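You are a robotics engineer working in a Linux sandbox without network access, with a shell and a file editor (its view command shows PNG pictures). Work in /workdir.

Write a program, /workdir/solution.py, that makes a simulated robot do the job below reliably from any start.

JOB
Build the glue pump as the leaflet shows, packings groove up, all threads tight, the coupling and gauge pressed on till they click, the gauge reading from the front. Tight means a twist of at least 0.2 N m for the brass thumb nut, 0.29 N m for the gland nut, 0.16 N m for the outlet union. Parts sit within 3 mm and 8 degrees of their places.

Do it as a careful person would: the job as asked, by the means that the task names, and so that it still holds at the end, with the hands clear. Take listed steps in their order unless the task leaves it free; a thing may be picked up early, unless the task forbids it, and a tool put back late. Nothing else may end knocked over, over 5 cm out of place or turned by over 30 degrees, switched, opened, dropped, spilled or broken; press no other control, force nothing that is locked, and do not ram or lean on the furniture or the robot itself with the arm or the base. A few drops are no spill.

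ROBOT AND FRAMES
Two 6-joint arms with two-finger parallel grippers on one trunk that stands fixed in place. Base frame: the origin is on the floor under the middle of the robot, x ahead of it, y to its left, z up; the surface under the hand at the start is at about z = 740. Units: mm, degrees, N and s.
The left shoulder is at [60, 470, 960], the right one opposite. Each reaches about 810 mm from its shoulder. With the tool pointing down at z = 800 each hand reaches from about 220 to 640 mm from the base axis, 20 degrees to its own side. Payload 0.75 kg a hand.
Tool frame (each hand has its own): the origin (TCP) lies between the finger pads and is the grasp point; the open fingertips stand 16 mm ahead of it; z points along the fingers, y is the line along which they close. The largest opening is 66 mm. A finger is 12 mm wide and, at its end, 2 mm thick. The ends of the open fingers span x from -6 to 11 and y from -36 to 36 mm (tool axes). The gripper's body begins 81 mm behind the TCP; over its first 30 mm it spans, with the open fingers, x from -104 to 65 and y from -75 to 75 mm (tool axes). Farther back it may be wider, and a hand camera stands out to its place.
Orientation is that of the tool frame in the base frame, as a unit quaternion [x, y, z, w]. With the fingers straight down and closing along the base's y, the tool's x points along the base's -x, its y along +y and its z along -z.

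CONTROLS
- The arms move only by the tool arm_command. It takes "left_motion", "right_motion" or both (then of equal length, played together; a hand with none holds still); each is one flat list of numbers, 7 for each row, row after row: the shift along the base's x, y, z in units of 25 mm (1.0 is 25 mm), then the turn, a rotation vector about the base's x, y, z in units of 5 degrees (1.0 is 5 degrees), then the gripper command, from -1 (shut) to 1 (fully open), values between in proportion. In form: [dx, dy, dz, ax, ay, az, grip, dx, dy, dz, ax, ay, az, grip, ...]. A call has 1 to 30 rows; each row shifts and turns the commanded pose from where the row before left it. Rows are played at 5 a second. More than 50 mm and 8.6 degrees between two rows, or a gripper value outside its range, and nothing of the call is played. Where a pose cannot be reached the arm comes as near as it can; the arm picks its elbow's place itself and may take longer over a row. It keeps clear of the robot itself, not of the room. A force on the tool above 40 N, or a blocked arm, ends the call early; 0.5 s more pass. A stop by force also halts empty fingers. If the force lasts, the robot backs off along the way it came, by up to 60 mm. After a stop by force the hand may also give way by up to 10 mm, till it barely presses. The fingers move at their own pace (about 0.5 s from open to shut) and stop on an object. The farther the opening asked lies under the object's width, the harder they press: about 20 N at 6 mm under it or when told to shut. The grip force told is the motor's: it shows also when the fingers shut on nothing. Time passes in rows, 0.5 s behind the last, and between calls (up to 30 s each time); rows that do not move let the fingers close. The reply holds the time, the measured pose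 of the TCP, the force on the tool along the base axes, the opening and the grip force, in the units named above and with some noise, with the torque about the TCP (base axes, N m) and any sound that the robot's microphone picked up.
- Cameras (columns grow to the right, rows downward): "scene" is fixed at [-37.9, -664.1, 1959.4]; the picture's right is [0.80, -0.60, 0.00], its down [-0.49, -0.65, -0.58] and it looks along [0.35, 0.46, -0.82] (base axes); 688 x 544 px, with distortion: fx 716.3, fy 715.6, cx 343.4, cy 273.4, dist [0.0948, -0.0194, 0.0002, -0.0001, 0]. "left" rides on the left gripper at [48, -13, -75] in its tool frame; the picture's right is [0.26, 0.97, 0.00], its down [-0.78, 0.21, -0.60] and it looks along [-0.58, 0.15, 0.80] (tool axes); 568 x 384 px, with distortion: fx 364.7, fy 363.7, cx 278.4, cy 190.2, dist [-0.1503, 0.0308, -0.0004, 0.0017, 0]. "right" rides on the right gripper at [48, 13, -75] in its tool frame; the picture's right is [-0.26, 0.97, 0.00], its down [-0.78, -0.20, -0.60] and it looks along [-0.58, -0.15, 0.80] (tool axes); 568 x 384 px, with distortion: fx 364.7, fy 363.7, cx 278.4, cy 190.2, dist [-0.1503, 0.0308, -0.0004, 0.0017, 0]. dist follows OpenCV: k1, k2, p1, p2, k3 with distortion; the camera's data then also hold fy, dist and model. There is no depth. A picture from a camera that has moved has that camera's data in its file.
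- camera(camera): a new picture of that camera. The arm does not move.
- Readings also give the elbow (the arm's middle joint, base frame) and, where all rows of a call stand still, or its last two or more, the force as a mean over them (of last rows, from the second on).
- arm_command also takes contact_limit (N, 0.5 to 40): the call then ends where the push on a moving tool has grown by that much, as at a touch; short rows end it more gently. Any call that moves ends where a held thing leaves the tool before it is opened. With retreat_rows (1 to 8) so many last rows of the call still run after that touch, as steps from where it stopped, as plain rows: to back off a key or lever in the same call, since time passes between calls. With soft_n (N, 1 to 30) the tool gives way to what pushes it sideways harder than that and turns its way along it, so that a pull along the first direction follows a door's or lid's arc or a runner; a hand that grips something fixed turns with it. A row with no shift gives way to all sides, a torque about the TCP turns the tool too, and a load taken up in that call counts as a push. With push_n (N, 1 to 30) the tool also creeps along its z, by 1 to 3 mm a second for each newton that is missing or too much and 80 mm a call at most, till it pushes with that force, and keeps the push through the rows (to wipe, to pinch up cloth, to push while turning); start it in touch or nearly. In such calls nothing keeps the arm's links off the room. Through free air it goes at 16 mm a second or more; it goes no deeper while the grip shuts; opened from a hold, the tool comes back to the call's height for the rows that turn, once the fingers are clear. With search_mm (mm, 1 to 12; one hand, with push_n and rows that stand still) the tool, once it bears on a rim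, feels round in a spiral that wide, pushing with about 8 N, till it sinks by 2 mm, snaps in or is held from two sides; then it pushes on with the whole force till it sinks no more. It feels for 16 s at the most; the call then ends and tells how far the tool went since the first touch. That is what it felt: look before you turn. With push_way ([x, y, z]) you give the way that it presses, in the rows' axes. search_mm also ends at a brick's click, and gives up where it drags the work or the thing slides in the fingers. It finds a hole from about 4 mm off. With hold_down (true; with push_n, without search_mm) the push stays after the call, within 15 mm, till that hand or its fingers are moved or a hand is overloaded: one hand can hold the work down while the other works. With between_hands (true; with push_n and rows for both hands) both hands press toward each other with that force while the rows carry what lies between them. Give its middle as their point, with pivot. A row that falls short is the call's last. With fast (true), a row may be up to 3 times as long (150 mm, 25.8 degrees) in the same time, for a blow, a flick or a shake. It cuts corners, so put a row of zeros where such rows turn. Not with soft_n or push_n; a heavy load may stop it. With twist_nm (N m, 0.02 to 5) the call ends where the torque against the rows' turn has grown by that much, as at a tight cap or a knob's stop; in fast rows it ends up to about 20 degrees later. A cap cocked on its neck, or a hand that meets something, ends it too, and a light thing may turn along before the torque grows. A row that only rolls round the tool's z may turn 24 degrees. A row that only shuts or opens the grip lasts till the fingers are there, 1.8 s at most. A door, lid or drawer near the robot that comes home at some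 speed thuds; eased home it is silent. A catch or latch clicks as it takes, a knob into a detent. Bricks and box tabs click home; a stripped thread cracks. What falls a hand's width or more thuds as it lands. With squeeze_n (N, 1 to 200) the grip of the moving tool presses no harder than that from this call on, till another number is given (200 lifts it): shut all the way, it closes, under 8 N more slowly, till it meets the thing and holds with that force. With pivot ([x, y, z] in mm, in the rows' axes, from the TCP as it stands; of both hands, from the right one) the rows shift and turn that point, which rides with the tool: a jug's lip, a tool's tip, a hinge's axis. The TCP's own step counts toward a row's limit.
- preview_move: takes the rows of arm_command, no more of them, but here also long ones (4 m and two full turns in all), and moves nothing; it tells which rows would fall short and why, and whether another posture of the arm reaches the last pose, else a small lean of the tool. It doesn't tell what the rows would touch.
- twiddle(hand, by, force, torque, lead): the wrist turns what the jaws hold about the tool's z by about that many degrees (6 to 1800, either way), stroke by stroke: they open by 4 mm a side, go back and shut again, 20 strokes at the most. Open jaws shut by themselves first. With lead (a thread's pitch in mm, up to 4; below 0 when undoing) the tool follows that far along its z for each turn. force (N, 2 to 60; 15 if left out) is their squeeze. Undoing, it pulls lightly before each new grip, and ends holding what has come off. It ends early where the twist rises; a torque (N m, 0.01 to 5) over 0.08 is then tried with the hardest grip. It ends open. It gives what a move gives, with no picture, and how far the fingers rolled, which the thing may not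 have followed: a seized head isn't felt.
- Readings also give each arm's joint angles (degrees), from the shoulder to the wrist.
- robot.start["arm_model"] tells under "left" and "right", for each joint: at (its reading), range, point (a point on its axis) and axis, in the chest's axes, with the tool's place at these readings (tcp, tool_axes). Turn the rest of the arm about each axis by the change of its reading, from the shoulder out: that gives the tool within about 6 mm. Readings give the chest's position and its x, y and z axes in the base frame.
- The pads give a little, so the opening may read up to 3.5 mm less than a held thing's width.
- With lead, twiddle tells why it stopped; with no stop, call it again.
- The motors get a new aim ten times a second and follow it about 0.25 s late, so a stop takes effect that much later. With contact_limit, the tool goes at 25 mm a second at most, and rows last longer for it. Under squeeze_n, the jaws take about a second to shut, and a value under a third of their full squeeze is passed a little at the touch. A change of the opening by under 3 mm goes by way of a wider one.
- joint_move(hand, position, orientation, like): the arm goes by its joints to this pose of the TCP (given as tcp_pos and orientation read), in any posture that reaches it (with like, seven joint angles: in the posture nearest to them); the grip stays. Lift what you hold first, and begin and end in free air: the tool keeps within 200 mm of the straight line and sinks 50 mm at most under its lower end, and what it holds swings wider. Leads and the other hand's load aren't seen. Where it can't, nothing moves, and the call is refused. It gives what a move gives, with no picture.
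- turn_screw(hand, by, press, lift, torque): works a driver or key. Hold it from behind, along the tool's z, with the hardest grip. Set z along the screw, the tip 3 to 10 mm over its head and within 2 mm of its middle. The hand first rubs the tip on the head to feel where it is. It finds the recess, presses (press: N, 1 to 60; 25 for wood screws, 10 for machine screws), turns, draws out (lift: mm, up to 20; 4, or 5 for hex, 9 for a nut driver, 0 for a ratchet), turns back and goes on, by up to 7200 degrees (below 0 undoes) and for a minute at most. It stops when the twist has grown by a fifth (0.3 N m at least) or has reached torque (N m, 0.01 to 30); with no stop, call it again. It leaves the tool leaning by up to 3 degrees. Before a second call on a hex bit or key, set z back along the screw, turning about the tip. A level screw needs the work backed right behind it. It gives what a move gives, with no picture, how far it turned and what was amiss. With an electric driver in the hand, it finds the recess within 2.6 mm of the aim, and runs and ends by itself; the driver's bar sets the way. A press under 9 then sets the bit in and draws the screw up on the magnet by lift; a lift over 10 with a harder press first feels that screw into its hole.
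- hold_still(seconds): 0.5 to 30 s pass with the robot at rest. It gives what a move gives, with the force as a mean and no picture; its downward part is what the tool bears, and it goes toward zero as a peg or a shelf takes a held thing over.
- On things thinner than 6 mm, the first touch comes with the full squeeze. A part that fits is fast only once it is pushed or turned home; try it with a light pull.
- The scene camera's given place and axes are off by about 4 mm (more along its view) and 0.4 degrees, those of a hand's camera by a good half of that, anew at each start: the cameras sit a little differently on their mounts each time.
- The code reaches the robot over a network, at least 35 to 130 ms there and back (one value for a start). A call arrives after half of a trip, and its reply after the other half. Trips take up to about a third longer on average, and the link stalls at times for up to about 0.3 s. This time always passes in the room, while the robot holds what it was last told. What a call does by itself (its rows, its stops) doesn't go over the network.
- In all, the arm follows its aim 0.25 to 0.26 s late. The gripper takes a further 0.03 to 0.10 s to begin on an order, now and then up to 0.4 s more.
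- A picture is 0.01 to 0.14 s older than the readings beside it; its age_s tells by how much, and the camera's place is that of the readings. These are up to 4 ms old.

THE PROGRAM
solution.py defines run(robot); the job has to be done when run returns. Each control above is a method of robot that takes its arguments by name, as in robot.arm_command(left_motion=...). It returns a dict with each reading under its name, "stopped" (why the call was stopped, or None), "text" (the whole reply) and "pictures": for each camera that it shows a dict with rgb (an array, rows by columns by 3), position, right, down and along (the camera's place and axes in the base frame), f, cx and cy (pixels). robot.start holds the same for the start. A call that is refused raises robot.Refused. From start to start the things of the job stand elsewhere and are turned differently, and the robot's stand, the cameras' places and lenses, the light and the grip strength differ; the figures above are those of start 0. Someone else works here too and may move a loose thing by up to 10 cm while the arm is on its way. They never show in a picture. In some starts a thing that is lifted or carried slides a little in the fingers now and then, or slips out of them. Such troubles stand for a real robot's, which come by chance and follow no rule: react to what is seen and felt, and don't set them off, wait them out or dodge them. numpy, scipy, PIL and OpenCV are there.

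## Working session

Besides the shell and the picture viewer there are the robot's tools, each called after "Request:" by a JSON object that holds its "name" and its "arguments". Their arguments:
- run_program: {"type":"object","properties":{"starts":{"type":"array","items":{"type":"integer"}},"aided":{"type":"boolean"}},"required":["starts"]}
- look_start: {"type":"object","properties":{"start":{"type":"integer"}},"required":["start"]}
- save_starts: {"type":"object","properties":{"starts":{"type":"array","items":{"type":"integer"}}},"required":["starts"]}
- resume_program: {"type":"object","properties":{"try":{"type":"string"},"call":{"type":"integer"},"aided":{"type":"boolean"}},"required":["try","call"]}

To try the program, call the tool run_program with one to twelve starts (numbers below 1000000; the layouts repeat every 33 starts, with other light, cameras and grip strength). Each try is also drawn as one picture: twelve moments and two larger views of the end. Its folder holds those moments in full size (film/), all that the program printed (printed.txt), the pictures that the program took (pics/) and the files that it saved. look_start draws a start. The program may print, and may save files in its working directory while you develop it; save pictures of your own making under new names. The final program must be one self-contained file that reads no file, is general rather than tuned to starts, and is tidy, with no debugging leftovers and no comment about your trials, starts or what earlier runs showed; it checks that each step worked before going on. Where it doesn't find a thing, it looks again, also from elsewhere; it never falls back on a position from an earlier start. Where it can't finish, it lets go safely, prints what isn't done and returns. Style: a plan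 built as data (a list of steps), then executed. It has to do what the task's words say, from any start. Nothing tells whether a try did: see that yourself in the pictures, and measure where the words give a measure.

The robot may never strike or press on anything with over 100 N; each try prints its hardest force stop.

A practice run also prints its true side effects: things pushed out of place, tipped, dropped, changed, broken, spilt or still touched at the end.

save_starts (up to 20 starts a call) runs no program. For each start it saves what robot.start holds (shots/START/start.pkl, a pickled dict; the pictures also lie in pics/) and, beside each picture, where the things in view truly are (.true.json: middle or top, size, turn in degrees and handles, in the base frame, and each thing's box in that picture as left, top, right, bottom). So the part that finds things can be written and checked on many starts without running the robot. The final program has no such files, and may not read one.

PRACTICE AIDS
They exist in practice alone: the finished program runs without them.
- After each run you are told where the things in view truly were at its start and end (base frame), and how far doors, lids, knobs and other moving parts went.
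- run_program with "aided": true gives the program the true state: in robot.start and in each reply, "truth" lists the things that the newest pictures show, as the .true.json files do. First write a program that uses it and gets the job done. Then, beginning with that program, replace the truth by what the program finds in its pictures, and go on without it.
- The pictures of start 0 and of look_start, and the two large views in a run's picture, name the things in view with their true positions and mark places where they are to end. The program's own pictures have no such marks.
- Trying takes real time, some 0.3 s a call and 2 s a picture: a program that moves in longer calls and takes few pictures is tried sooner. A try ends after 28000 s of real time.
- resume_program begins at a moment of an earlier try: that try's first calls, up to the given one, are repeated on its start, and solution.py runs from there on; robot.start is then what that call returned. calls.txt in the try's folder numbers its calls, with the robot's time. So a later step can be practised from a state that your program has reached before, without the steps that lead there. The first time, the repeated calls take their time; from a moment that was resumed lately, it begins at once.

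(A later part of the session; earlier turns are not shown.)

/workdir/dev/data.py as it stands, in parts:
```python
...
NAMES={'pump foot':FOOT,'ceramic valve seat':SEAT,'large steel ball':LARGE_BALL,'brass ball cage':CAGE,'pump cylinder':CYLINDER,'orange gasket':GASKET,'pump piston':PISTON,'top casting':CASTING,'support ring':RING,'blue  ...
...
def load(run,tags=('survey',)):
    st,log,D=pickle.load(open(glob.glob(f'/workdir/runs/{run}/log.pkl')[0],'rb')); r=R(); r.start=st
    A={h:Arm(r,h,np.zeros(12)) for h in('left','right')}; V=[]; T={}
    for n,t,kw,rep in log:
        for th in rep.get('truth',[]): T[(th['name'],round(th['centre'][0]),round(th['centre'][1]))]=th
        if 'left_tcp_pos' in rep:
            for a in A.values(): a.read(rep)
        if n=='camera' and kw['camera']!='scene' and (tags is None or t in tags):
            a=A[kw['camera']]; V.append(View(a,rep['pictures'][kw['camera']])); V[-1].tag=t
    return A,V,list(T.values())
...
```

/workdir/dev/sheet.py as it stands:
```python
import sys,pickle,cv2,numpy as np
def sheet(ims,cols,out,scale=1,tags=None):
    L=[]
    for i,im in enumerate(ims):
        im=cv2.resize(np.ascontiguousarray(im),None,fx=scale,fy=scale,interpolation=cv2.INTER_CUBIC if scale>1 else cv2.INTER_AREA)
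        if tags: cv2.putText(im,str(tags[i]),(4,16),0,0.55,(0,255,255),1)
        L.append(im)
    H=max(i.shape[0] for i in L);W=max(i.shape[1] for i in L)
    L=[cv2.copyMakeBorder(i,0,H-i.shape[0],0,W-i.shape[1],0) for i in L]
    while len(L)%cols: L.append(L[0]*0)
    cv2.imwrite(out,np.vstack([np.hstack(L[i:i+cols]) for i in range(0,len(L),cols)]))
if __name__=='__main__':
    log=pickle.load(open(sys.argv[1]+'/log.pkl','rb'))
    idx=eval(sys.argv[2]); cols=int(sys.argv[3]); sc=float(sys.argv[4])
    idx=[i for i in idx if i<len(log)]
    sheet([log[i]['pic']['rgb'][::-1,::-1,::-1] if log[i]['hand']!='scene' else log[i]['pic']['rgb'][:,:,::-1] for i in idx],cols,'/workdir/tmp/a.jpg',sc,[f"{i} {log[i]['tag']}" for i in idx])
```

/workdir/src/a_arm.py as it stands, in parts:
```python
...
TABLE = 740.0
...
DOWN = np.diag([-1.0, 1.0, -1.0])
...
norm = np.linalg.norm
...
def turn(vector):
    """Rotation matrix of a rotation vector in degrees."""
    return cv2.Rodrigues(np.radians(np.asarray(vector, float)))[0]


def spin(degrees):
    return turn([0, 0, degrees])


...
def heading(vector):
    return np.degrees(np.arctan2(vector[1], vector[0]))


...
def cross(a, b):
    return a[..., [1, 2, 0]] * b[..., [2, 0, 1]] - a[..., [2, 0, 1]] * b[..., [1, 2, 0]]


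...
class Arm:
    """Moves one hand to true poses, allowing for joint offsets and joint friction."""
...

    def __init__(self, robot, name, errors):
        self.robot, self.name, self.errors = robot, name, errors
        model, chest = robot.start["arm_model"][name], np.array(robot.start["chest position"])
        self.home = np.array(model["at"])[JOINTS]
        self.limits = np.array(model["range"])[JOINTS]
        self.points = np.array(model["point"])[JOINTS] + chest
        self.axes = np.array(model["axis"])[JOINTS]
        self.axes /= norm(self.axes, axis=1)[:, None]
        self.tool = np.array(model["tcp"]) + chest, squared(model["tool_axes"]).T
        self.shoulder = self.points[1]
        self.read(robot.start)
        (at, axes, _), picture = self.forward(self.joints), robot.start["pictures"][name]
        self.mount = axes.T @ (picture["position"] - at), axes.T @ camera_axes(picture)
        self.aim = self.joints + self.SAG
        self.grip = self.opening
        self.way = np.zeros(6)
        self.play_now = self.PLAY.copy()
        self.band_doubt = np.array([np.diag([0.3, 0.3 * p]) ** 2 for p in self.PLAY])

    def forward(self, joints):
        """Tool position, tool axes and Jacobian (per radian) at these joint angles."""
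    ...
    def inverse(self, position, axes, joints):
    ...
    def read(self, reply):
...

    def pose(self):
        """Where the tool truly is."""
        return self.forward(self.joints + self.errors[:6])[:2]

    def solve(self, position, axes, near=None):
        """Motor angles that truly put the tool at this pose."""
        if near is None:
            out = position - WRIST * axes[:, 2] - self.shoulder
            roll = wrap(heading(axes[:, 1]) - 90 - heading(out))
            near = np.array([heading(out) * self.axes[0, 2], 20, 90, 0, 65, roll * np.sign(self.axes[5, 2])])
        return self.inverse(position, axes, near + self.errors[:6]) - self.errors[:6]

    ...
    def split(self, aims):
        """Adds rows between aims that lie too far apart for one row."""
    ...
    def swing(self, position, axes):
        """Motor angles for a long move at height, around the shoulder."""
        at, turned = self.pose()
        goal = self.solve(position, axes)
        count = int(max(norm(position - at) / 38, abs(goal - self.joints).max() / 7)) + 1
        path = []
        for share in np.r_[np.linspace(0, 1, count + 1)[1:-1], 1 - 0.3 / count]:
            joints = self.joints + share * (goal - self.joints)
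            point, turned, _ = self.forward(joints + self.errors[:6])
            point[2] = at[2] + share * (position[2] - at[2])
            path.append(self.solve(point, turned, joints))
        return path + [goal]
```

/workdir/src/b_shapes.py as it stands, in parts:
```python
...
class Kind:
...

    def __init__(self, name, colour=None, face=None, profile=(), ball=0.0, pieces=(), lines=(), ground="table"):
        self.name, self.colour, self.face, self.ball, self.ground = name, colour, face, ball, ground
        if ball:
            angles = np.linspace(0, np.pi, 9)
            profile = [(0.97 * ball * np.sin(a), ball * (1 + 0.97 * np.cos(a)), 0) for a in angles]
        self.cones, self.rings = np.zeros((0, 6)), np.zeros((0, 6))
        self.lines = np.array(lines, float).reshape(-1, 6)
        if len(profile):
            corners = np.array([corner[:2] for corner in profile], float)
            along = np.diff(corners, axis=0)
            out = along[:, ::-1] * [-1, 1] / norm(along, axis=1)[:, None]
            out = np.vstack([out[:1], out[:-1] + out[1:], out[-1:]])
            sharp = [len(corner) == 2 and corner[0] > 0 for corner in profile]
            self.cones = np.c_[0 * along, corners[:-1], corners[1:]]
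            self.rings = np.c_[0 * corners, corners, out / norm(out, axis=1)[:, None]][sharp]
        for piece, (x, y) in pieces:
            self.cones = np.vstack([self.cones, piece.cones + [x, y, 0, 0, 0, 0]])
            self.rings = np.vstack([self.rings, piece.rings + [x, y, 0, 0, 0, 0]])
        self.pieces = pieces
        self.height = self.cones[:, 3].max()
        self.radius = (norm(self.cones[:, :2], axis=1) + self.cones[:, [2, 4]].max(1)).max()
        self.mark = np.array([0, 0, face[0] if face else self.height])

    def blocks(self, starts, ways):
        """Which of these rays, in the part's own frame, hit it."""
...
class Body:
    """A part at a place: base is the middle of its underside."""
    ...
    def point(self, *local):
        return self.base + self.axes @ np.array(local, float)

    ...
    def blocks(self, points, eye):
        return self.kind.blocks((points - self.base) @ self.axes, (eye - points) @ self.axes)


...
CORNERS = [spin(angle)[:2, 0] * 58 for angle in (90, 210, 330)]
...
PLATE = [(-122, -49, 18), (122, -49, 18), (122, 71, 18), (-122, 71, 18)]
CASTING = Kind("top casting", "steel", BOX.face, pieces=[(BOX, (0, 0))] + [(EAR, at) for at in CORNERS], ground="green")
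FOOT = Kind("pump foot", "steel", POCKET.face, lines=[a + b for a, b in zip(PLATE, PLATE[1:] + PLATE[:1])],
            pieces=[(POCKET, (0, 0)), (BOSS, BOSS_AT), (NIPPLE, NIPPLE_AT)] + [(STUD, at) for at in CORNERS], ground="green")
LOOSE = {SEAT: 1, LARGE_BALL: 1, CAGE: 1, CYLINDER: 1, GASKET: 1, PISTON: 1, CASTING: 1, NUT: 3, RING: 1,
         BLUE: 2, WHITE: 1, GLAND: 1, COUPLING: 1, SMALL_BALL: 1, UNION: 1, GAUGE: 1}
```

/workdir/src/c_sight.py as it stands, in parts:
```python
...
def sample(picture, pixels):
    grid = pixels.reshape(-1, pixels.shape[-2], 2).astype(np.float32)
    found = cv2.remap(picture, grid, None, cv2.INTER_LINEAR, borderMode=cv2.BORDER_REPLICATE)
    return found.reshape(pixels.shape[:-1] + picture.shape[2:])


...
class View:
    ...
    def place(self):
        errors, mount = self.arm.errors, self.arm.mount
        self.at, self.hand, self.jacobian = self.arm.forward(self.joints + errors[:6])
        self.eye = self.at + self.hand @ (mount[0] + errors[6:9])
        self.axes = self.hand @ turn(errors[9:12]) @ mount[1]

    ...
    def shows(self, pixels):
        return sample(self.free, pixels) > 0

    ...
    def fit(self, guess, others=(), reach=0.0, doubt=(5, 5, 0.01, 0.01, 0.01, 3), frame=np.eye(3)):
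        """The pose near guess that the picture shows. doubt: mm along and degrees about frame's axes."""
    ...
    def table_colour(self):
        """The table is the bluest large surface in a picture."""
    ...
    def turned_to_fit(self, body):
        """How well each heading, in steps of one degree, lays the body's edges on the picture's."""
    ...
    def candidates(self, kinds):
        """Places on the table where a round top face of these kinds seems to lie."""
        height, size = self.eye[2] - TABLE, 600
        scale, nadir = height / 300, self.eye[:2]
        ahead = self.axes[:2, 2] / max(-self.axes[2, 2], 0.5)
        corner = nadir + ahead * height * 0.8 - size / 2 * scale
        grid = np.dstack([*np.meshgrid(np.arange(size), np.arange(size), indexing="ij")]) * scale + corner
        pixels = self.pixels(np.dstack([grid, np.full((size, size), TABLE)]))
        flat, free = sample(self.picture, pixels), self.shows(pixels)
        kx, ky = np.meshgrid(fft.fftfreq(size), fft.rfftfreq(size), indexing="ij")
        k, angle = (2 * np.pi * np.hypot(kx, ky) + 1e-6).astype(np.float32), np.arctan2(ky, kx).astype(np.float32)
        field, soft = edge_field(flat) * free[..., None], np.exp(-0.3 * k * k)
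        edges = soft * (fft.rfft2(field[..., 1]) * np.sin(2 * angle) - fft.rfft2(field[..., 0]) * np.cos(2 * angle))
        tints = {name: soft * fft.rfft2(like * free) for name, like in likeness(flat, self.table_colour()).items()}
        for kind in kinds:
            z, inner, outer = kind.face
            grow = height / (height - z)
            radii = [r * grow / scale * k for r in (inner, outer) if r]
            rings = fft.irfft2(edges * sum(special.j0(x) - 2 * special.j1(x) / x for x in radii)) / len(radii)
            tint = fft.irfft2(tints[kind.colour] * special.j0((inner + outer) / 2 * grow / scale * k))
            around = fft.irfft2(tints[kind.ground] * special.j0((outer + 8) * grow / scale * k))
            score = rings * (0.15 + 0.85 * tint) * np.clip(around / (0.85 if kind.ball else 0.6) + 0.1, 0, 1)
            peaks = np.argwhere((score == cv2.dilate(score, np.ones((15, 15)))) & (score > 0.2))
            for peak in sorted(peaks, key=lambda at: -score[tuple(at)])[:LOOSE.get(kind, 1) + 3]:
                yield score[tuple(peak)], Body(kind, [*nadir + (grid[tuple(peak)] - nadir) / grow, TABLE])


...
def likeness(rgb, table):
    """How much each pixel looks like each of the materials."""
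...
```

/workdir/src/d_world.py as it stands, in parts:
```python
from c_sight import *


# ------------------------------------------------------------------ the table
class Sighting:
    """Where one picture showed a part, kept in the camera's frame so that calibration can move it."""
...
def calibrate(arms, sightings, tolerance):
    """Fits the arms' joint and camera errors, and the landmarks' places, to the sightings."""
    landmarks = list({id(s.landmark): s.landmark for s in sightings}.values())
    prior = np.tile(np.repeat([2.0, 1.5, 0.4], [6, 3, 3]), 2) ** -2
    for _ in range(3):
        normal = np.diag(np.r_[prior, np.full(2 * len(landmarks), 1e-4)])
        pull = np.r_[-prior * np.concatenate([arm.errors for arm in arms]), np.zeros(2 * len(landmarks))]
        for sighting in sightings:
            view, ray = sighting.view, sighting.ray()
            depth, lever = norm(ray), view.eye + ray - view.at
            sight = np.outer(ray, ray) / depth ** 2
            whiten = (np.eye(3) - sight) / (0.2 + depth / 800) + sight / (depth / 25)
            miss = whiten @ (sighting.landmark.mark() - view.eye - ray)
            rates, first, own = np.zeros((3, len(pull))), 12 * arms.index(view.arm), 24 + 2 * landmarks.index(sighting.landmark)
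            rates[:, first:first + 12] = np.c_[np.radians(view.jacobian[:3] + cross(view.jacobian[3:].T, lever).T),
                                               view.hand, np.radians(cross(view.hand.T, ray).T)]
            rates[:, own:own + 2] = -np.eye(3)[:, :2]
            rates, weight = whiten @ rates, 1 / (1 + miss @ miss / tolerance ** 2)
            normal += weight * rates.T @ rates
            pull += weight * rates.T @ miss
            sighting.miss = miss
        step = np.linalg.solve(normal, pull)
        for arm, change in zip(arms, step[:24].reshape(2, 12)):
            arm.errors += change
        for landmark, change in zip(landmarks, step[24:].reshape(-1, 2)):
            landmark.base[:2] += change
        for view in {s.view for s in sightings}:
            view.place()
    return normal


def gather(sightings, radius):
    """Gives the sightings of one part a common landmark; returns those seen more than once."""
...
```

View /workdir/tmp/a.jpg

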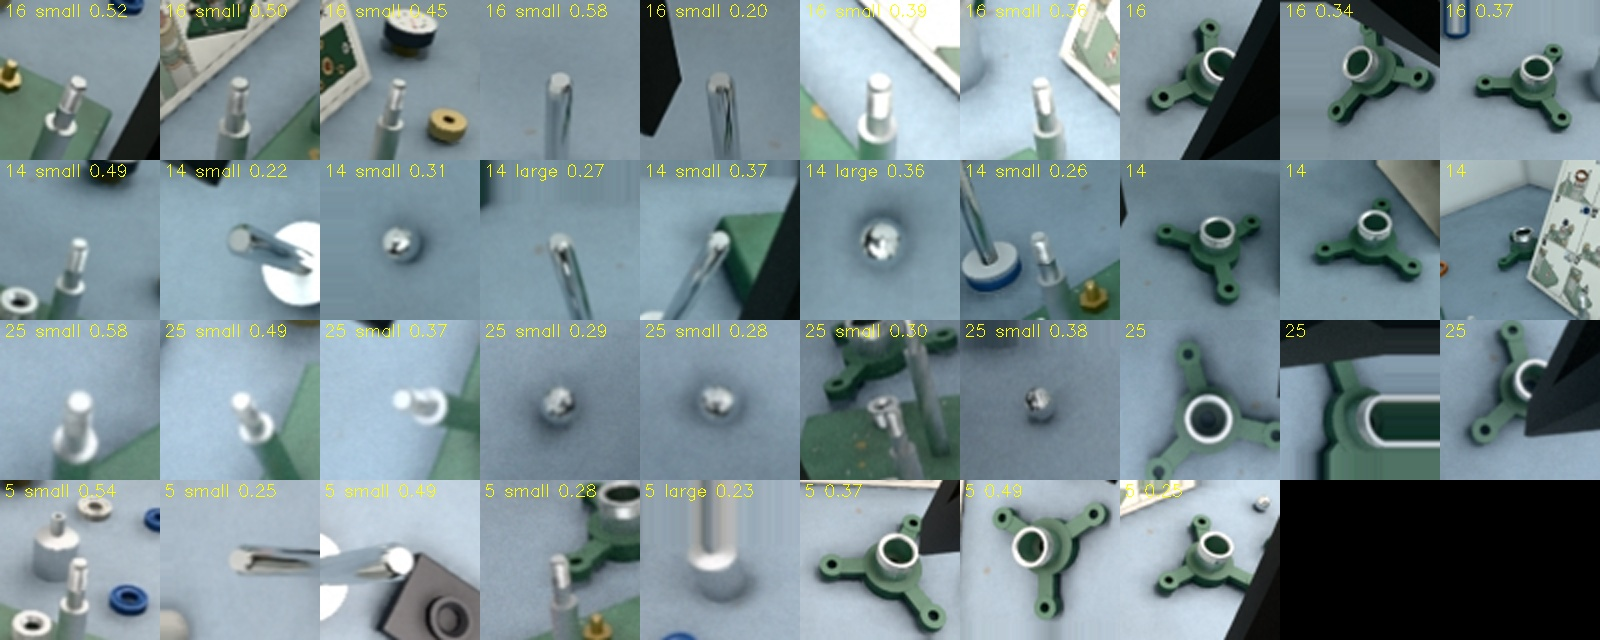

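```bash
cd /workdir && python3 - <<'E'
s=open('src/b_shapes.py').read()
s=s.replace('lines=(), ground="table"):','lines=(), ground=None):')
s=s.replace("self.name, self.colour, self.face, self.ball, self.ground = name, colour, face, ball, ground","self.name, self.colour, self.face, self.ball = name, colour, face, ball\n        self.ground = ground or face and (\"table\", face[2] + 8)")
s=s.replace('for at in CORNERS], ground="green")\nFOOT','for at in CORNERS], ground=("table", 48))\nFOOT').replace('ground="green")','ground=("green", 28))')
open('src/b_shapes.py','w').write(s)
s=open('src/c_sight.py').read()
s=s.replace("tints[kind.ground] * special.j0((outer + 8) * grow","tints[kind.ground[0]] * special.j0(kind.ground[1] * grow")
s=s.replace("(score > 0.2))","(score > 0.22))")
open('src/c_sight.py','w').write(s)
s=open('src/d_world.py').read()
s=s.replace("from c_sight import *\n","from c_sight import *\nfrom scipy.optimize import linear_sum_assignment\n")
s=s.replace("sight / (depth / 25)","sight / (depth * (0.01 + depth / 1500 / sighting.kind.face[2]))")
s+='''

def sightings_in(view, kinds):
    """All that looks like one of these kinds of part, the likeliest first."""
    found = []
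    for score, guess in view.candidates(kinds):
        core = guess.kind.pieces[0][0] if guess.kind.pieces else guess.kind
        body = view.fit(Body(core, guess.base), reach=2, doubt=(5, 5, 4, 1, 1, 1))
        if score * body.support > 0.1:
            found.append(Sighting(view, Body(guess.kind, body.base, body.axes), score * body.support))
    found.sort(key=lambda s: -s.merit * (0.3 if s.kind.ball else 1))
    kept = []
    for sighting in found:
        ray = sighting.ray() / norm(sighting.ray())
        rivals = [other for other in kept if norm(cross(ray, other.ray())) < 0.8 * other.kind.face[2] + 5]
        if all(other.kind.ball or (sighting.merit > 0.7 * other.merit and not sighting.kind.ball) for other in rivals):
            kept.append(sighting)
    return kept


def name_parts(sightings, kinds):
    """One place for each of the kinds listed, so that the sightings agree best with them."""
    spots = []
    for sighting in sorted(sightings, key=lambda s: -s.merit):
        near = [spot for spot in spots if norm(spot[0].place() - sighting.place()) < 12]
        near[0].append(sighting) if near else spots.append([sighting])
    merits = np.array([[sum(s.merit for s in spot if s.kind is kind) for kind in kinds] for spot in spots])
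    parts = []
    for row, column in zip(*linear_sum_assignment(np.sqrt(merits.reshape(-1, len(kinds))), maximize=True)):
        if merits[row, column] > 0.17:
            own = [s for s in spots[row] if s.kind is kinds[column]]
            parts.append(Body(kinds[column], np.average([s.place() for s in own], 0, [s.merit ** 3 for s in own])))
    return parts


class World:
    """What is known of the table: the parts, the wall, the leaflet and the arms' errors."""

    CELL = 5.0
    GRID = np.dstack([*np.mgrid[150:900:CELL, -650:850:CELL], np.full((150, 300), TABLE)])

    def __init__(self, arms):
        self.arms, self.parts, self.anchors = arms, [], []
        self.bare = np.zeros(self.GRID.shape[:2], bool)

    def take_stock(self, views, sightings):
        """Calibrates the arms on the survey's pictures and lists the parts that they show."""
        clear = [s for s in sightings if s.merit > 0.25 and not s.kind.ball]
        for radius, tolerance in (30, 15), (20, 6), (10, 3), (5, 2):
            calibrate(self.arms, gather(clear, radius), tolerance)
        kinds = [FOOT] + [kind for kind, count in LOOSE.items() for _ in range(count)]
        tall = [part for part in name_parts(sightings, kinds) if part.kind.height > 40]
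        for part in tall:
            self.find_heading(part, views)
        sightings = [s for s in sightings if not s.kind.ball or not any(
            part.blocks(s.place() + s.kind.mark + np.eye(3) * 2, s.view.eye).any() for part in tall)]
        self.parts = name_parts(sightings, kinds)
        for part in self.parts:
            self.find_heading(part, views)
        self.anchors = []
        for part in self.parts:
            for kind, at in part.kind.pieces or [(part.kind, (0, 0))]:
                landmark = Body(kind, part.point(*at, 0)) if part.kind.pieces else part
                for view in views:
                    self.anchor(view, landmark, [other for other in self.parts if other is not part])
        calibrate(self.arms, self.anchors, 2)
        for part in self.parts:
            if part.kind.pieces:
                self.refit(part, views)
        self.map_table(views)

    def anchor(self, view, landmark, others):
        """Adds what the view shows of a landmark to the calibration."""
        mark = landmark.mark()
        if not landmark.kind.ball and norm(mark - view.eye) < 480 and view.shows(view.pixels(mark[None]))[0]:
            others = [other for other in others if norm(other.base - landmark.base) < other.kind.radius + other.kind.height + 30]
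            body = view.fit(landmark, others, doubt=(2, 2, 3, 0.2, 0.2, 1))
            if body.support > 0.45 and body.shown > 0.7:
                self.anchors.append(Sighting(view, body, body.support, landmark))

    @staticmethod
    def find_heading(part, views):
        if part.kind.pieces:
            near = [view for view in views if norm(part.mark() - view.eye) < 480] or views
            part.axes = spin(np.argmax(sum(view.turned_to_fit(part) for view in near)))

    @staticmethod
    def refit(part, views):
        fits = [view.fit(part, reach=2) for view in views if norm(part.mark() - view.eye) < 480]
        best = max(fits + [part], key=lambda fit: fit.support * fit.shown)
        part.base, part.axes = best.base, best.axes

    def map_table(self, views):
        """Finds the bare table, and from it the wall at its end and the leaflet."""
        x, y = self.GRID[..., 0], self.GRID[..., 1]
        surely = (x > 380) & (y > -400) & (y < 580) & ((x < 570) | (abs(y - 50) > 280))
        for view in views:
            pixels = view.pixels(self.GRID)
            seen = view.shows(pixels) & (norm(self.GRID - view.eye, axis=2) < 520)
            table = seen & (sample(likeness(cv2.blur(view.rgb, (3, 3)), view.table_colour())["table"], pixels) > 0.5)
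            if (seen & surely).sum() > 500 and table[seen & surely].mean() > 0.4:
                self.bare |= ndimage.binary_opening(table, iterations=2)
        ends = (y[0] > 560) & (self.bare[(x[:, 0] > 350) & (x[:, 0] < 750)].mean(0) < 0.25)
        self.wall = y[0][ends].min(initial=850) - self.CELL
        taken = ~self.bare
        for part in self.parts:
            for at, radius, _ in columns(part):
                taken &= norm(self.GRID[..., :2] - at, axis=2) > radius + 12
        leaflet = ndimage.binary_opening(taken & (x > 530) & (y > -300) & (y < 400), iterations=5)
        self.from_leaflet = (ndimage.distance_transform_edt(~leaflet) - ndimage.distance_transform_edt(leaflet)) * self.CELL
        self.clutter = ndimage.binary_opening(taken, iterations=2)


def columns(body):
    """Upright cylinders (middle, radius, top) that together hold the body."""
    found = {}
    for x, y, r0, z0, r1, z1 in body.kind.cones:
        for r, z in (r0, z0), (r1, z1):
            found[x, y, r] = max(z, found.get((x, y, r), 0))
    if body.kind is FOOT:
        found.update({(x, y, 27): 20 for x in np.linspace(-100, 100, 7) for y in (-27, 11, 49)})
    if body.kind is CASTING:
        found.update({(0.65 * x, 0.65 * y, 10): 19 for x, y in CORNERS})
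    return [(body.point(x, y, z)[:2], r, body.point(x, y, z)[2]) for (x, y, r), z in found.items() if r > 0]
'''
open('src/d_world.py','w').write(s)
E
cat > tmp/t5.py <<'E'
import sys; sys.path[:0]=['dev','tmp']
from data import *
for run in sys.argv[1:]:
    t0=time.time(); A,V,T=load('014_start'+run,('survey','low')); W=World(list(A.values())); S=[s for v in V for s in sightings_in(v,[*LOOSE,FOOT])]; t1=time.time()
    W.take_stock(V,S); N=calibrate(W.arms,W.anchors,2); C=np.linalg.inv(N)
    d=[(p,min((p.base[:2]-t['centre'][:2] for t in T if NAMES.get(t['name']) is p.kind),key=norm,default=None)) for p in W.parts]; d=[(p,e) for p,e in d if e is not None and not p.kind.pieces]
    off=np.median([e for p,e in d],0); a=W.arms[0]; J=a.forward(a.solve(np.array([500,300,760.]),DOWN))[2]; j=np.radians(J[2])
    print(run,round(t1-t0),round(time.time()-t1),'parts',len(W.parts),'missing',[k.name for k in LOOSE if sum(p.kind is k for p in W.parts)<LOOSE[k]],'off',off,'bad',[(p.kind.name,(e-off).round()) for p,e in d if norm(e-off)>2.5],'anch',len(W.anchors),np.median([abs(s.miss) for s in W.anchors],0),'sdz',np.sqrt(j@C[:6,:6]@j).round(2),'wall',W.wall,'yaw',[(round(heading(p.axes[:,0]),1),[t['yaw'] for t in T if NAMES.get(t['name']) is p.kind][:1]) for p in W.parts if p.kind.pieces])
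    im=np.dstack([W.bare*200,W.clutter*120,(W.from_leaflet<0)*200]).astype(np.uint8); im[:,int((W.wall+650)/5)]=255; im=cv2.resize(im,None,fx=2,fy=2,interpolation=0)
    for p in W.parts:
        for at,r,z in columns(p): cv2.circle(im,(int((at[1]+650)*.4),int((at[0]-150)*.4)),int(r*.4),(255,255,255))
    cv2.imwrite(f'tmp/map{run}.png',im[::-1,::-1])
    for v in V: v.arm.robot=None
    pickle.dump(([a.errors for a in W.arms],[(p.kind.name,p.base,p.axes) for p in W.parts]),open(f'tmp/w_{run}.pkl','wb'))
E
(python3 tmp/t5.py 19 16 5 9 14 > tmp/o1 2>&1 & python3 tmp/t5.py 25 26 28 32 > tmp/o2 2>&1; wait); cat tmp/o1 tmp/o2; python3 -c "
import sys; sys.path[:0]=['dev']
from sheet import *
R='19 16 5 9 14 25 26 28 32'.split(); sheet([cv2.imread(f'tmp/map{r}.png') for r in R],3,'tmp/a.jpg',1,R)"
```

```text
19 20 3 parts 20 missing [] off [-4.19  2.22] bad [('large ball', array([-3.,  1.])), ('piston', array([-3., -1.]))] anch 97 [0.18 0.14 0.12] sdz 0.86 wall 740.0 yaw [(np.float64(-90.8), [-91.0]), (np.float64(124.5), [124.0])]
16 21 3 parts 20 missing [] off [-0.7  -0.49] bad [] anch 92 [0.18 0.19 0.12] sdz 0.64 wall 640.0 yaw [(np.float64(87.8), [88.0]), (np.float64(-6.0), [-6.0])]
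5 22 3 parts 20 missing [] off [-1.94  1.14] bad [('ball cage', array([-2.,  3.])), ('cylinder', array([-3.,  1.])), ('piston', array([-2.,  1.]))] anch 96 [0.2  0.17 0.13] sdz 0.7 wall 640.0 yaw [(np.float64(-86.6), [-87.0]), (np.float64(-2.4), [-3.0])]
9 20 3 parts 20 missing [] off [-2.87 -6.35] bad [('gasket', array([ 5., -2.])), ('white packing', array([-3.,  1.])), ('piston', array([ 7., -0.])), ('thumb nut', array([-3., -2.])), ('valve seat', array([7., 1.])), ('support ring', array([-0., -3.])), ('ball cage', array([ 8., -1.])), ('blue packing', array([-3., -1.])), ('cylinder', array([ 4., -2.])), ('small ball', array([3., 2.]))] anch 83 [0.16 0.11 0.11] sdz 0.81 wall 680.0 yaw [(np.float64(175.8), [176.0]), (np.float64(140.3), [22.0])]
14 20 2 parts 20 missing [] off [ 0.83 -0.29] bad [('support ring', array([-3.,  0.])), ('blue packing', array([-2.,  2.]))] anch 99 [0.21 0.19 0.16] sdz 0.68 wall 645.0 yaw [(np.float64(-85.6), [-85.0]), (np.float64(107.5), [-13.0])]
25 21 3 parts 20 missing [] off [ 1.15 -1.91] bad [('gasket', array([3., 1.])), ('ball cage', array([ 3., -1.])), ('large ball', array([0., 3.])), ('piston', array([ 5., -1.]))] anch 84 [0.17 0.18 0.11] sdz 0.8 wall 780.0 yaw [(np.float64(68.1), [68.0]), (np.float64(13.8), [14.0])]
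26 20 2 parts 20 missing [] off [4.49 0.1 ] bad [] anch 92 [0.17 0.18 0.11] sdz 0.63 wall 690.0 yaw [(np.float64(-73.4), [-74.0]), (np.float64(-73.1), [47.0])]
28 20 3 parts 20 missing [] off [-1.6   4.46] bad [('gasket', array([-3.,  0.])), ('valve seat', array([-3., -2.])), ('support ring', array([4., 1.])), ('blue packing', array([ 3., -0.])), ('ball cage', array([-3., -0.])), ('piston', array([-4., -1.])), ('small ball', array([-4.,  1.])), ('large ball', array([-3.,  0.]))] anch 87 [0.28 0.29 0.22] sdz 0.73 wall 640.0 yaw [(np.float64(-85.4), [-86.0]), (np.float64(124.4), [5.0])]
32 21 3 parts 20 missing [] off [0.32 1.64] bad [] anch 95 [0.13 0.13 0.1 ] sdz 0.71 wall 785.0 yaw [(np.float64(-99.6), [-100.0]), (np.float64(-138.5), [-19.0])]
```

```bash
cd /workdir && cat > tmp/t6.py <<'E'
import sys; sys.path[:0]=['dev','tmp']
from data import *
for run in sys.argv[1:]:
    A,V,T=load('014_start'+run,('survey','low')); W=World(list(A.values())); E,P=pickle.load(open(f'tmp/w_{run}.pkl','rb'))
    KN={k.name:k for k in [*LOOSE,FOOT]}
    for a,e in zip(W.arms,E): a.errors[:]=e
    for v in V: v.place()
    W.parts=[Body(KN[n],b,ax) for n,b,ax in P]; L=[]
    for part in W.parts:
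        for kind,at in part.kind.pieces or [(part.kind,(0,0))]:
            lm=Body(kind,part.point(*at,0)); t=min((t['centre'][:2] for t in T if NAMES.get(t['name']) is kind),key=lambda c:norm(lm.base[:2]-c),default=None)
            lm.truth=t if t is not None and norm(lm.base[:2]-t)<20 else None; L.append(lm)
            for v in V: W.anchor(v,lm,[o for o in W.parts if o is not part])
    for a in W.arms: a.robot=None; a.reply=None
    pickle.dump((W.arms,[(l.kind.name,l.mark(),l.truth,l.kind.face[2]) for l in L],[(W.arms.index(v.arm),v.joints) for v in V],[(V.index(s.view),L.index(s.landmark),s.local) for s in W.anchors]),open(f'tmp/ob_{run}.pkl','wb'))
E
(python3 tmp/t6.py 19 16 5 9 14 & python3 tmp/t6.py 25 26 28 32; wait)
cat > tmp/t7.py <<'E'
import sys; sys.path[:0]=['dev','tmp']
from data import *
from scipy.optimize import least_squares
def fit(run,use,truth=True):
    arms,L,V,O=pickle.load(open(f'tmp/ob_{run}.pkl','rb')); vi=np.array([o[0] for o in O]); li=np.array([o[1] for o in O]); loc=np.array([o[2] for o in O]); rad=np.array([L[i][3] for i in li])
    n=26; sig=np.r_[[2.]*6,[1.5]*3,[.4]*3,[.5]*3,[.01],[3.]*3,[.3]*2,[2]*2,[.3]*3]; on=np.zeros(n,bool); on[:12]=1
    for k,s in dict(sag=slice(12,15),f=slice(15,16),base=slice(16,19),tilt=slice(19,21),link=slice(21,23),gear=slice(23,26)).items(): on[s]=k in use
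    J0=[arms[a].forward(q)[2] for a,q in V]; m=on.sum(); ht=np.array([l[2] is not None for l in L]); TT=np.array([l[2] for l in L if l[2] is not None],float)
    def cams(x):
        E=np.zeros((2,n)); E[:,on]=x.reshape(2,m); out=[]
        for (a,q),J in zip(V,J0):
            e=E[a]; dq=e[:6].copy(); dq[[1,2,4]]+=e[12:15]*(J[2,[1,2,4]]/[400,400,100]); dq[[1,2,4]]+=e[23:26]*(q[[1,2,4]]-[20,90,65])/60
            p,R,_=arms[a].forward(q+dq); w=p-200*R[:,2]; el=arms[a].shoulder
            p=p+e[21]*R[:,2]+e[22]*(w-el)/500
            Q=turn([e[19],e[20],0]); p=el+Q@(p-el)+e[16:19]; R=Q@R
            out.append(np.r_[p+R@(arms[a].mount[0]+e[6:9]),(R@turn(e[9:12])@arms[a].mount[1]*[1,1,1+e[15]]).ravel()])
        return np.array(out)
    cache={}
    def res(x,raw=False):
        k=x[:2*m].tobytes()
        if k not in cache: cache[k]=cams(x[:2*m])
        C=cache[k][vi]; X=np.array([l[1] for l in L]); X[:,:2]+=x[2*m:].reshape(-1,2); ray=np.einsum('nij,nj->ni',C[:,3:].reshape(-1,3,3),loc); d=norm(ray,axis=1)[:,None]; u=ray/d
        e=X[li]-C[:,:3]-ray; al=(e*u).sum(1)[:,None]; lat=e-al*u
        if raw: return norm(lat,axis=1),al[:,0]/d[:,0],X[ht,:2]-TT
        return np.r_[(lat/(d/1500)).ravel(),(al/(d*.03))[:,0],x[:2*m]/np.tile(sig[on],2),((X[ht,:2]-TT)/(.3 if truth else 300)).ravel()]
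    x=np.zeros(2*m+2*len(L)); x[:12]=arms[0].errors; x[m:m+12]=arms[1].errors
    r=least_squares(res,x,loss='soft_l1',x_scale='jac',max_nfev=25); lat,al,te=res(r.x,True)
    return r.cost,np.median(lat),te.std(),r.x[:2*m].reshape(2,m),{L[i][0]:al[li==i] for i in set(li)}
if __name__=='__main__':
  for run in sys.argv[1:]:
    for use in('','sag','f','base','tilt','link','gear','sag f base tilt link gear'):
        c,l,t,x,_=fit(run,use); print(run,f'{use:6s} cost {c:.0f} lat {l:.2f} truth {t:.2f}',x[0,12:],x[1,12:])
    print(x[:,:12])
E
(python3 tmp/t7.py 9 19 > tmp/o1 2>&1 & python3 tmp/t7.py 28 25 > tmp/o2 2>&1; wait); cat tmp/o1 tmp/o2
```

```text
9        cost 291 lat 0.42 truth 1.47 [] []
9 sag    cost 210 lat 0.35 truth 1.02 [-0.79  1.33 -0.28] [ 1.03 -0.32  0.22]
9 f      cost 291 lat 0.42 truth 1.47 [0.] [0.]
9 base   cost 48 lat 0.17 truth 0.22 [-4.69  2.24  0.58] [ 9.1   1.65 -0.88]
9 tilt   cost 196 lat 0.38 truth 0.71 [0.55 0.8 ] [ 0.98 -1.26]
9 link   cost 181 lat 0.32 truth 1.05 [ 0.69 -4.43] [0.44 5.98]
9 gear   cost 193 lat 0.31 truth 1.03 [ 0.22 -0.24 -0.16] [-0.1   0.47  0.31]
9 sag f base tilt link gear cost 40 lat 0.15 truth 0.22 [ 0.19  0.16  0.29  0.   -4.62  2.18 -0.62  0.05  0.01  0.09 -0.31  0.2  -0.08 -0.62] [-0.01  0.1  -0.1   0.    8.43  1.57 -0.43  0.01 -0.14  0.18 -0.3   0.02  0.09  0.07]
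[[-0.43  0.15 -0.09  1.43 -1.05  2.5   0.42  0.14  0.07  0.12 -0.19 -0.1 ]
 [ 0.69 -0.04  0.24 -2.16  2.33 -0.55 -1.1   0.89  0.11  0.26  0.01 -0.08]]
19        cost 202 lat 0.33 truth 1.31 [] []
19 sag    cost 158 lat 0.29 truth 1.16 [ 0.81 -0.21  0.04] [-0.01  0.36 -0.16]
19 f      cost 201 lat 0.34 truth 1.30 [-0.01] [0.]
19 base   cost 65 lat 0.20 truth 0.30 [ 6.36 -0.75 -0.82] [ 1.74 -0.77  0.42]
19 tilt   cost 155 lat 0.28 truth 0.76 [-0.65 -0.79] [ 0.11 -0.23]
19 link   cost 152 lat 0.24 truth 1.30 [0.51 4.38] [ 1.1  -0.04]
19 gear   cost 155 lat 0.27 truth 1.26 [-0.16  0.27  0.  ] [-0.02 -0.03 -0.13]
19 sag f base tilt link gear cost 43 lat 0.13 truth 0.23 [ 0.03  0.13  0.12 -0.    7.02  0.    0.03 -0.06  0.26  0.06  0.89  0.06 -0.03 -0.3 ] [-0.11  0.04 -0.13  0.01  2.1  -1.99 -0.84  0.27 -0.02  0.01  1.63  0.11 -0.02  0.1 ]
[[-0.24 -0.35  0.15  0.38  2.09  0.38 -0.43  0.28  0.03  0.1  -0.19 -0.02]
 [-0.62 -0.58  0.45  2.06  0.56  1.59 -0.88 -1.39  0.    0.07 -0.38  0.1 ]]
28        cost 224 lat 0.43 truth 0.80 [] []
28 sag    cost 195 lat 0.34 truth 0.82 [ 0.7  -0.29  0.19] [-0.4   0.27 -0.14]
28 f      cost 221 lat 0.39 truth 0.79 [0.] [0.01]
28 base   cost 118 lat 0.29 truth 0.28 [ 5.53 -0.97  0.44] [-3.19 -0.75  0.45]
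28 tilt   cost 132 lat 0.31 truth 0.31 [-0.46 -1.32] [-0.11  0.64]
28 link   cost 184 lat 0.33 truth 0.82 [4.29 2.63] [ 3.35 -2.81]
28 gear   cost 191 lat 0.33 truth 0.79 [-0.54  0.03  0.23] [ 0.02 -0.22 -0.2 ]
28 sag f base tilt link gear cost 68 lat 0.19 truth 0.21 [ 0.19 -0.01  0.07  0.    3.88 -1.5   0.54  0.13 -0.43  3.31  1.03 -0.03 -0.15 -0.03] [-0.04  0.23 -0.06  0.   -1.64 -2.44  0.2   0.4   0.22  2.46 -0.36 -0.02 -0.04 -0.02]
[[ 1.04  0.72  0.04 -3.01  1.31 -0.69 -3.3   2.59  1.25  0.11 -0.31 -0.03]
 [-1.44 -0.2  -0.13  4.28 -0.04  2.23 -1.07  1.91  1.07 -0.21 -0.18 -0.02]]
25        cost 143 lat 0.33 truth 0.65 [] []
25 sag    cost 103 lat 0.19 truth 0.61 [-0.55  0.65 -0.15] [ 0.03 -0.03  0.48]
25 f      cost 139 lat 0.33 truth 0.66 [0.] [0.01]
25 base   cost 69 lat 0.18 truth 0.28 [-2.85  0.42  2.29] [ 4.   -0.9   3.73]
25 tilt   cost 95 lat 0.26 truth 0.35 [0.25 0.36] [ 0.26 -1.04]
25 link   cost 119 lat 0.25 truth 0.66 [-1.4  -2.68] [0.95 0.95]
25 gear   cost 103 lat 0.21 truth 0.59 [ 0.46  0.01 -0.09] [0.07 0.21 0.7 ]
25 sag f base tilt link gear cost 34 lat 0.11 truth 0.20 [-0.03 -0.08 -0.08  0.   -3.64  0.19  1.24 -0.01 -0.26 -0.75 -0.02 -0.03 -0.    0.08] [ 0.07  0.21  0.06  0.    1.52  1.24  0.45 -0.11 -0.66  0.2   1.44  0.12 -0.13  0.12]
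[[-0.3   0.3  -0.27  0.94 -0.77  3.1  -0.49 -1.68 -0.41 -0.02 -0.07  0.01]
 [ 0.65  0.56  0.56 -1.77 -0.17  1.84  0.22  2.36  0.11  0.04 -0.08 -0.02]]
```

```bash
cd /workdir && python3 - <<'E'
s=open('src/a_arm.py').read()
s=s.replace("def __init__(self, robot, name, errors):\n        self.robot, self.name, self.errors = robot, name, errors",
"def __init__(self, robot, name):\n        self.robot, self.name = robot, name\n        self.errors = np.zeros(15)  # joint offsets, camera shift, camera turn, shoulder shift")
s=s.replace('''    def pose(self):
        """Where the tool truly is."""
        return self.forward(self.joints + self.errors[:6])[:2]
''','''    def truly(self, joints):
        position, axes, jacobian = self.forward(joints + self.errors[:6])
        return position + self.errors[12:], axes, jacobian

    def pose(self):
        """Where the tool truly is."""
        return self.truly(self.joints)[:2]
''')
s=s.replace("self.inverse(position, axes, near + self.errors[:6])","self.inverse(position - self.errors[12:], axes, near + self.errors[:6])").replace("self.forward(joints + self.errors[:6])\n            point[2]","self.truly(joints)\n            point[2]")
open('src/a_arm.py','w').write(s)
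s=open('src/c_sight.py').read()
s=s.replace("self.arm.forward(self.joints + errors[:6])","self.arm.truly(self.joints)")
open('src/c_sight.py','w').write(s)
s=open('src/d_world.py').read()
s=s.replace("np.repeat([2.0, 1.5, 0.4], [6, 3, 3])","np.array([0.6, 0.6, 0.6, 2, 2, 2, 1.5, 1.5, 1.5, 0.3, 0.3, 0.3, 5, 1.5, 1.5])").replace("12 * arms.index(view.arm), 24 +","15 * arms.index(view.arm), 30 +").replace("first + 12]","first + 15]").replace("cross(view.hand.T, ray).T)]","cross(view.hand.T, ray).T), np.eye(3)]").replace("step[:24].reshape(2, 12)","step[:30].reshape(2, 15)").replace("step[24:]","step[30:]").replace("(0.2 + depth / 800)","(0.1 + depth / 1200)")
open('src/d_world.py','w').write(s)
s=open('dev/data.py').read().replace("Arm(r,h,np.zeros(12))","Arm(r,h)"); open('dev/data.py','w').write(s)
s=open('tmp/t5.py').read().replace("j=np.radians(J[2])","j=np.r_[np.radians(J[2]),[0]*8,1]").replace("C[:6,:6]","C[:15,:15]").replace(",'yaw',[(round(heading(p.axes[:,0]),1),[t['yaw'] for t in T if NAMES.get(t['name']) is p.kind][:1]) for p in W.parts if p.kind.pieces])",")")
s+='''    for a in W.arms:
        vs=[v for v in V if v.arm is a]; m=np.percentile([v.rgb[...,1] for v in vs],85,axis=0).astype(np.float32); v=vs[0]; out=[]
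        for side in(-1,1):
            p=v.pixels(v.at+v.hand@[4.5,side*33,16]); c=cv2.getRectSubPix(m,(60,60),tuple(p.astype(float))); out.append(np.clip(c*1.3,0,255).astype(np.uint8))
        cv2.imwrite(f'tmp/tip{run}{a.name}.png',np.hstack(out))
'''
open('tmp/t5.py','w').write(s)
E
(python3 tmp/t5.py 19 16 5 9 14 > tmp/o1 2>&1 & python3 tmp/t5.py 25 26 28 32 > tmp/o2 2>&1; wait); cat tmp/o1 tmp/o2; python3 -c "
import sys; sys.path[:0]=['dev']
from sheet import *
R='19 16 5 9 14 25 26 28 32'.split(); sheet([cv2.imread(f'tmp/map{r}.png') for r in R],3,'tmp/b.jpg',1,R)
L=[]
for h in('left','right'):
  for r in R:
    im=cv2.resize(cv2.imread(f'tmp/tip{r}{h}.png'),None,fx=3,fy=3,interpolation=cv2.INTER_CUBIC)
    for x in(90,270): cv2.drawMarker(im,(x,90),(0,0,255),0,14)
    L.append(im)
sheet(L,3,'tmp/a.jpg',1,R*2)"
```

```text
19 22 3 parts 20 missing [] off [-4.14  2.01] bad [] anch 97 [0.33 0.21 0.16] sdz 0.61 wall 740.0
16 25 3 parts 20 missing [] off [-0.68  0.17] bad [] anch 92 [0.25 0.34 0.19] sdz 0.5 wall 640.0
5 23 3 parts 20 missing [] off [-2.75 -1.85] bad [('large ball', array([3., 1.]))] anch 95 [0.29 0.25 0.2 ] sdz 0.55 wall 640.0
9 22 3 parts 20 missing [] off [-2.86 -5.54] bad [('gasket', array([ 4., -2.])), ('white packing', array([-3.,  1.])), ('piston', array([6., 0.])), ('thumb nut', array([-2., -2.])), ('valve seat', array([6., 1.])), ('support ring', array([-0., -3.])), ('ball cage', array([ 7., -1.])), ('blue packing', array([-2., -1.])), ('cylinder', array([ 4., -2.])), ('small ball', array([3., 2.]))] anch 84 [0.24 0.21 0.13] sdz 0.62 wall 680.0
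14 22 3 parts 20 missing [] off [0.04 1.67] bad [] anch 97 [0.27 0.32 0.21] sdz 0.52 wall 645.0
25 23 3 parts 20 missing [] off [ 0.34 -2.09] bad [('gasket', array([4., 1.])), ('valve seat', array([ 4., -0.])), ('ball cage', array([ 4., -1.])), ('small ball', array([3., 1.])), ('large ball', array([1., 3.])), ('piston', array([6., 0.]))] anch 85 [0.24 0.23 0.15] sdz 0.59 wall 780.0
26 22 3 parts 20 missing [] off [ 4.64 -0.45] bad [] anch 91 [0.22 0.26 0.13] sdz 0.49 wall 685.0
28 23 3 parts 20 missing [] off [-1.61  6.69] bad [('gasket', array([-5.,  1.])), ('white packing', array([ 4., -2.])), ('valve seat', array([-6., -2.])), ('thumb nut', array([ 2., -2.])), ('thumb nut', array([0., 3.])), ('support ring', array([5., 3.])), ('blue packing', array([ 5., -0.])), ('ball cage', array([-6.,  0.])), ('cylinder', array([-3.,  1.])), ('blue packing', array([3., 0.])), ('piston', array([-7., -1.])), ('small ball', array([-7.,  2.])), ('large ball', array([-4.,  1.]))] anch 84 [0.45 0.39 0.29] sdz 0.6 wall 645.0
32 25 3 parts 20 missing [] off [0.34 1.51] bad [] anch 95 [0.18 0.22 0.17] sdz 0.55 wall 780.0
```

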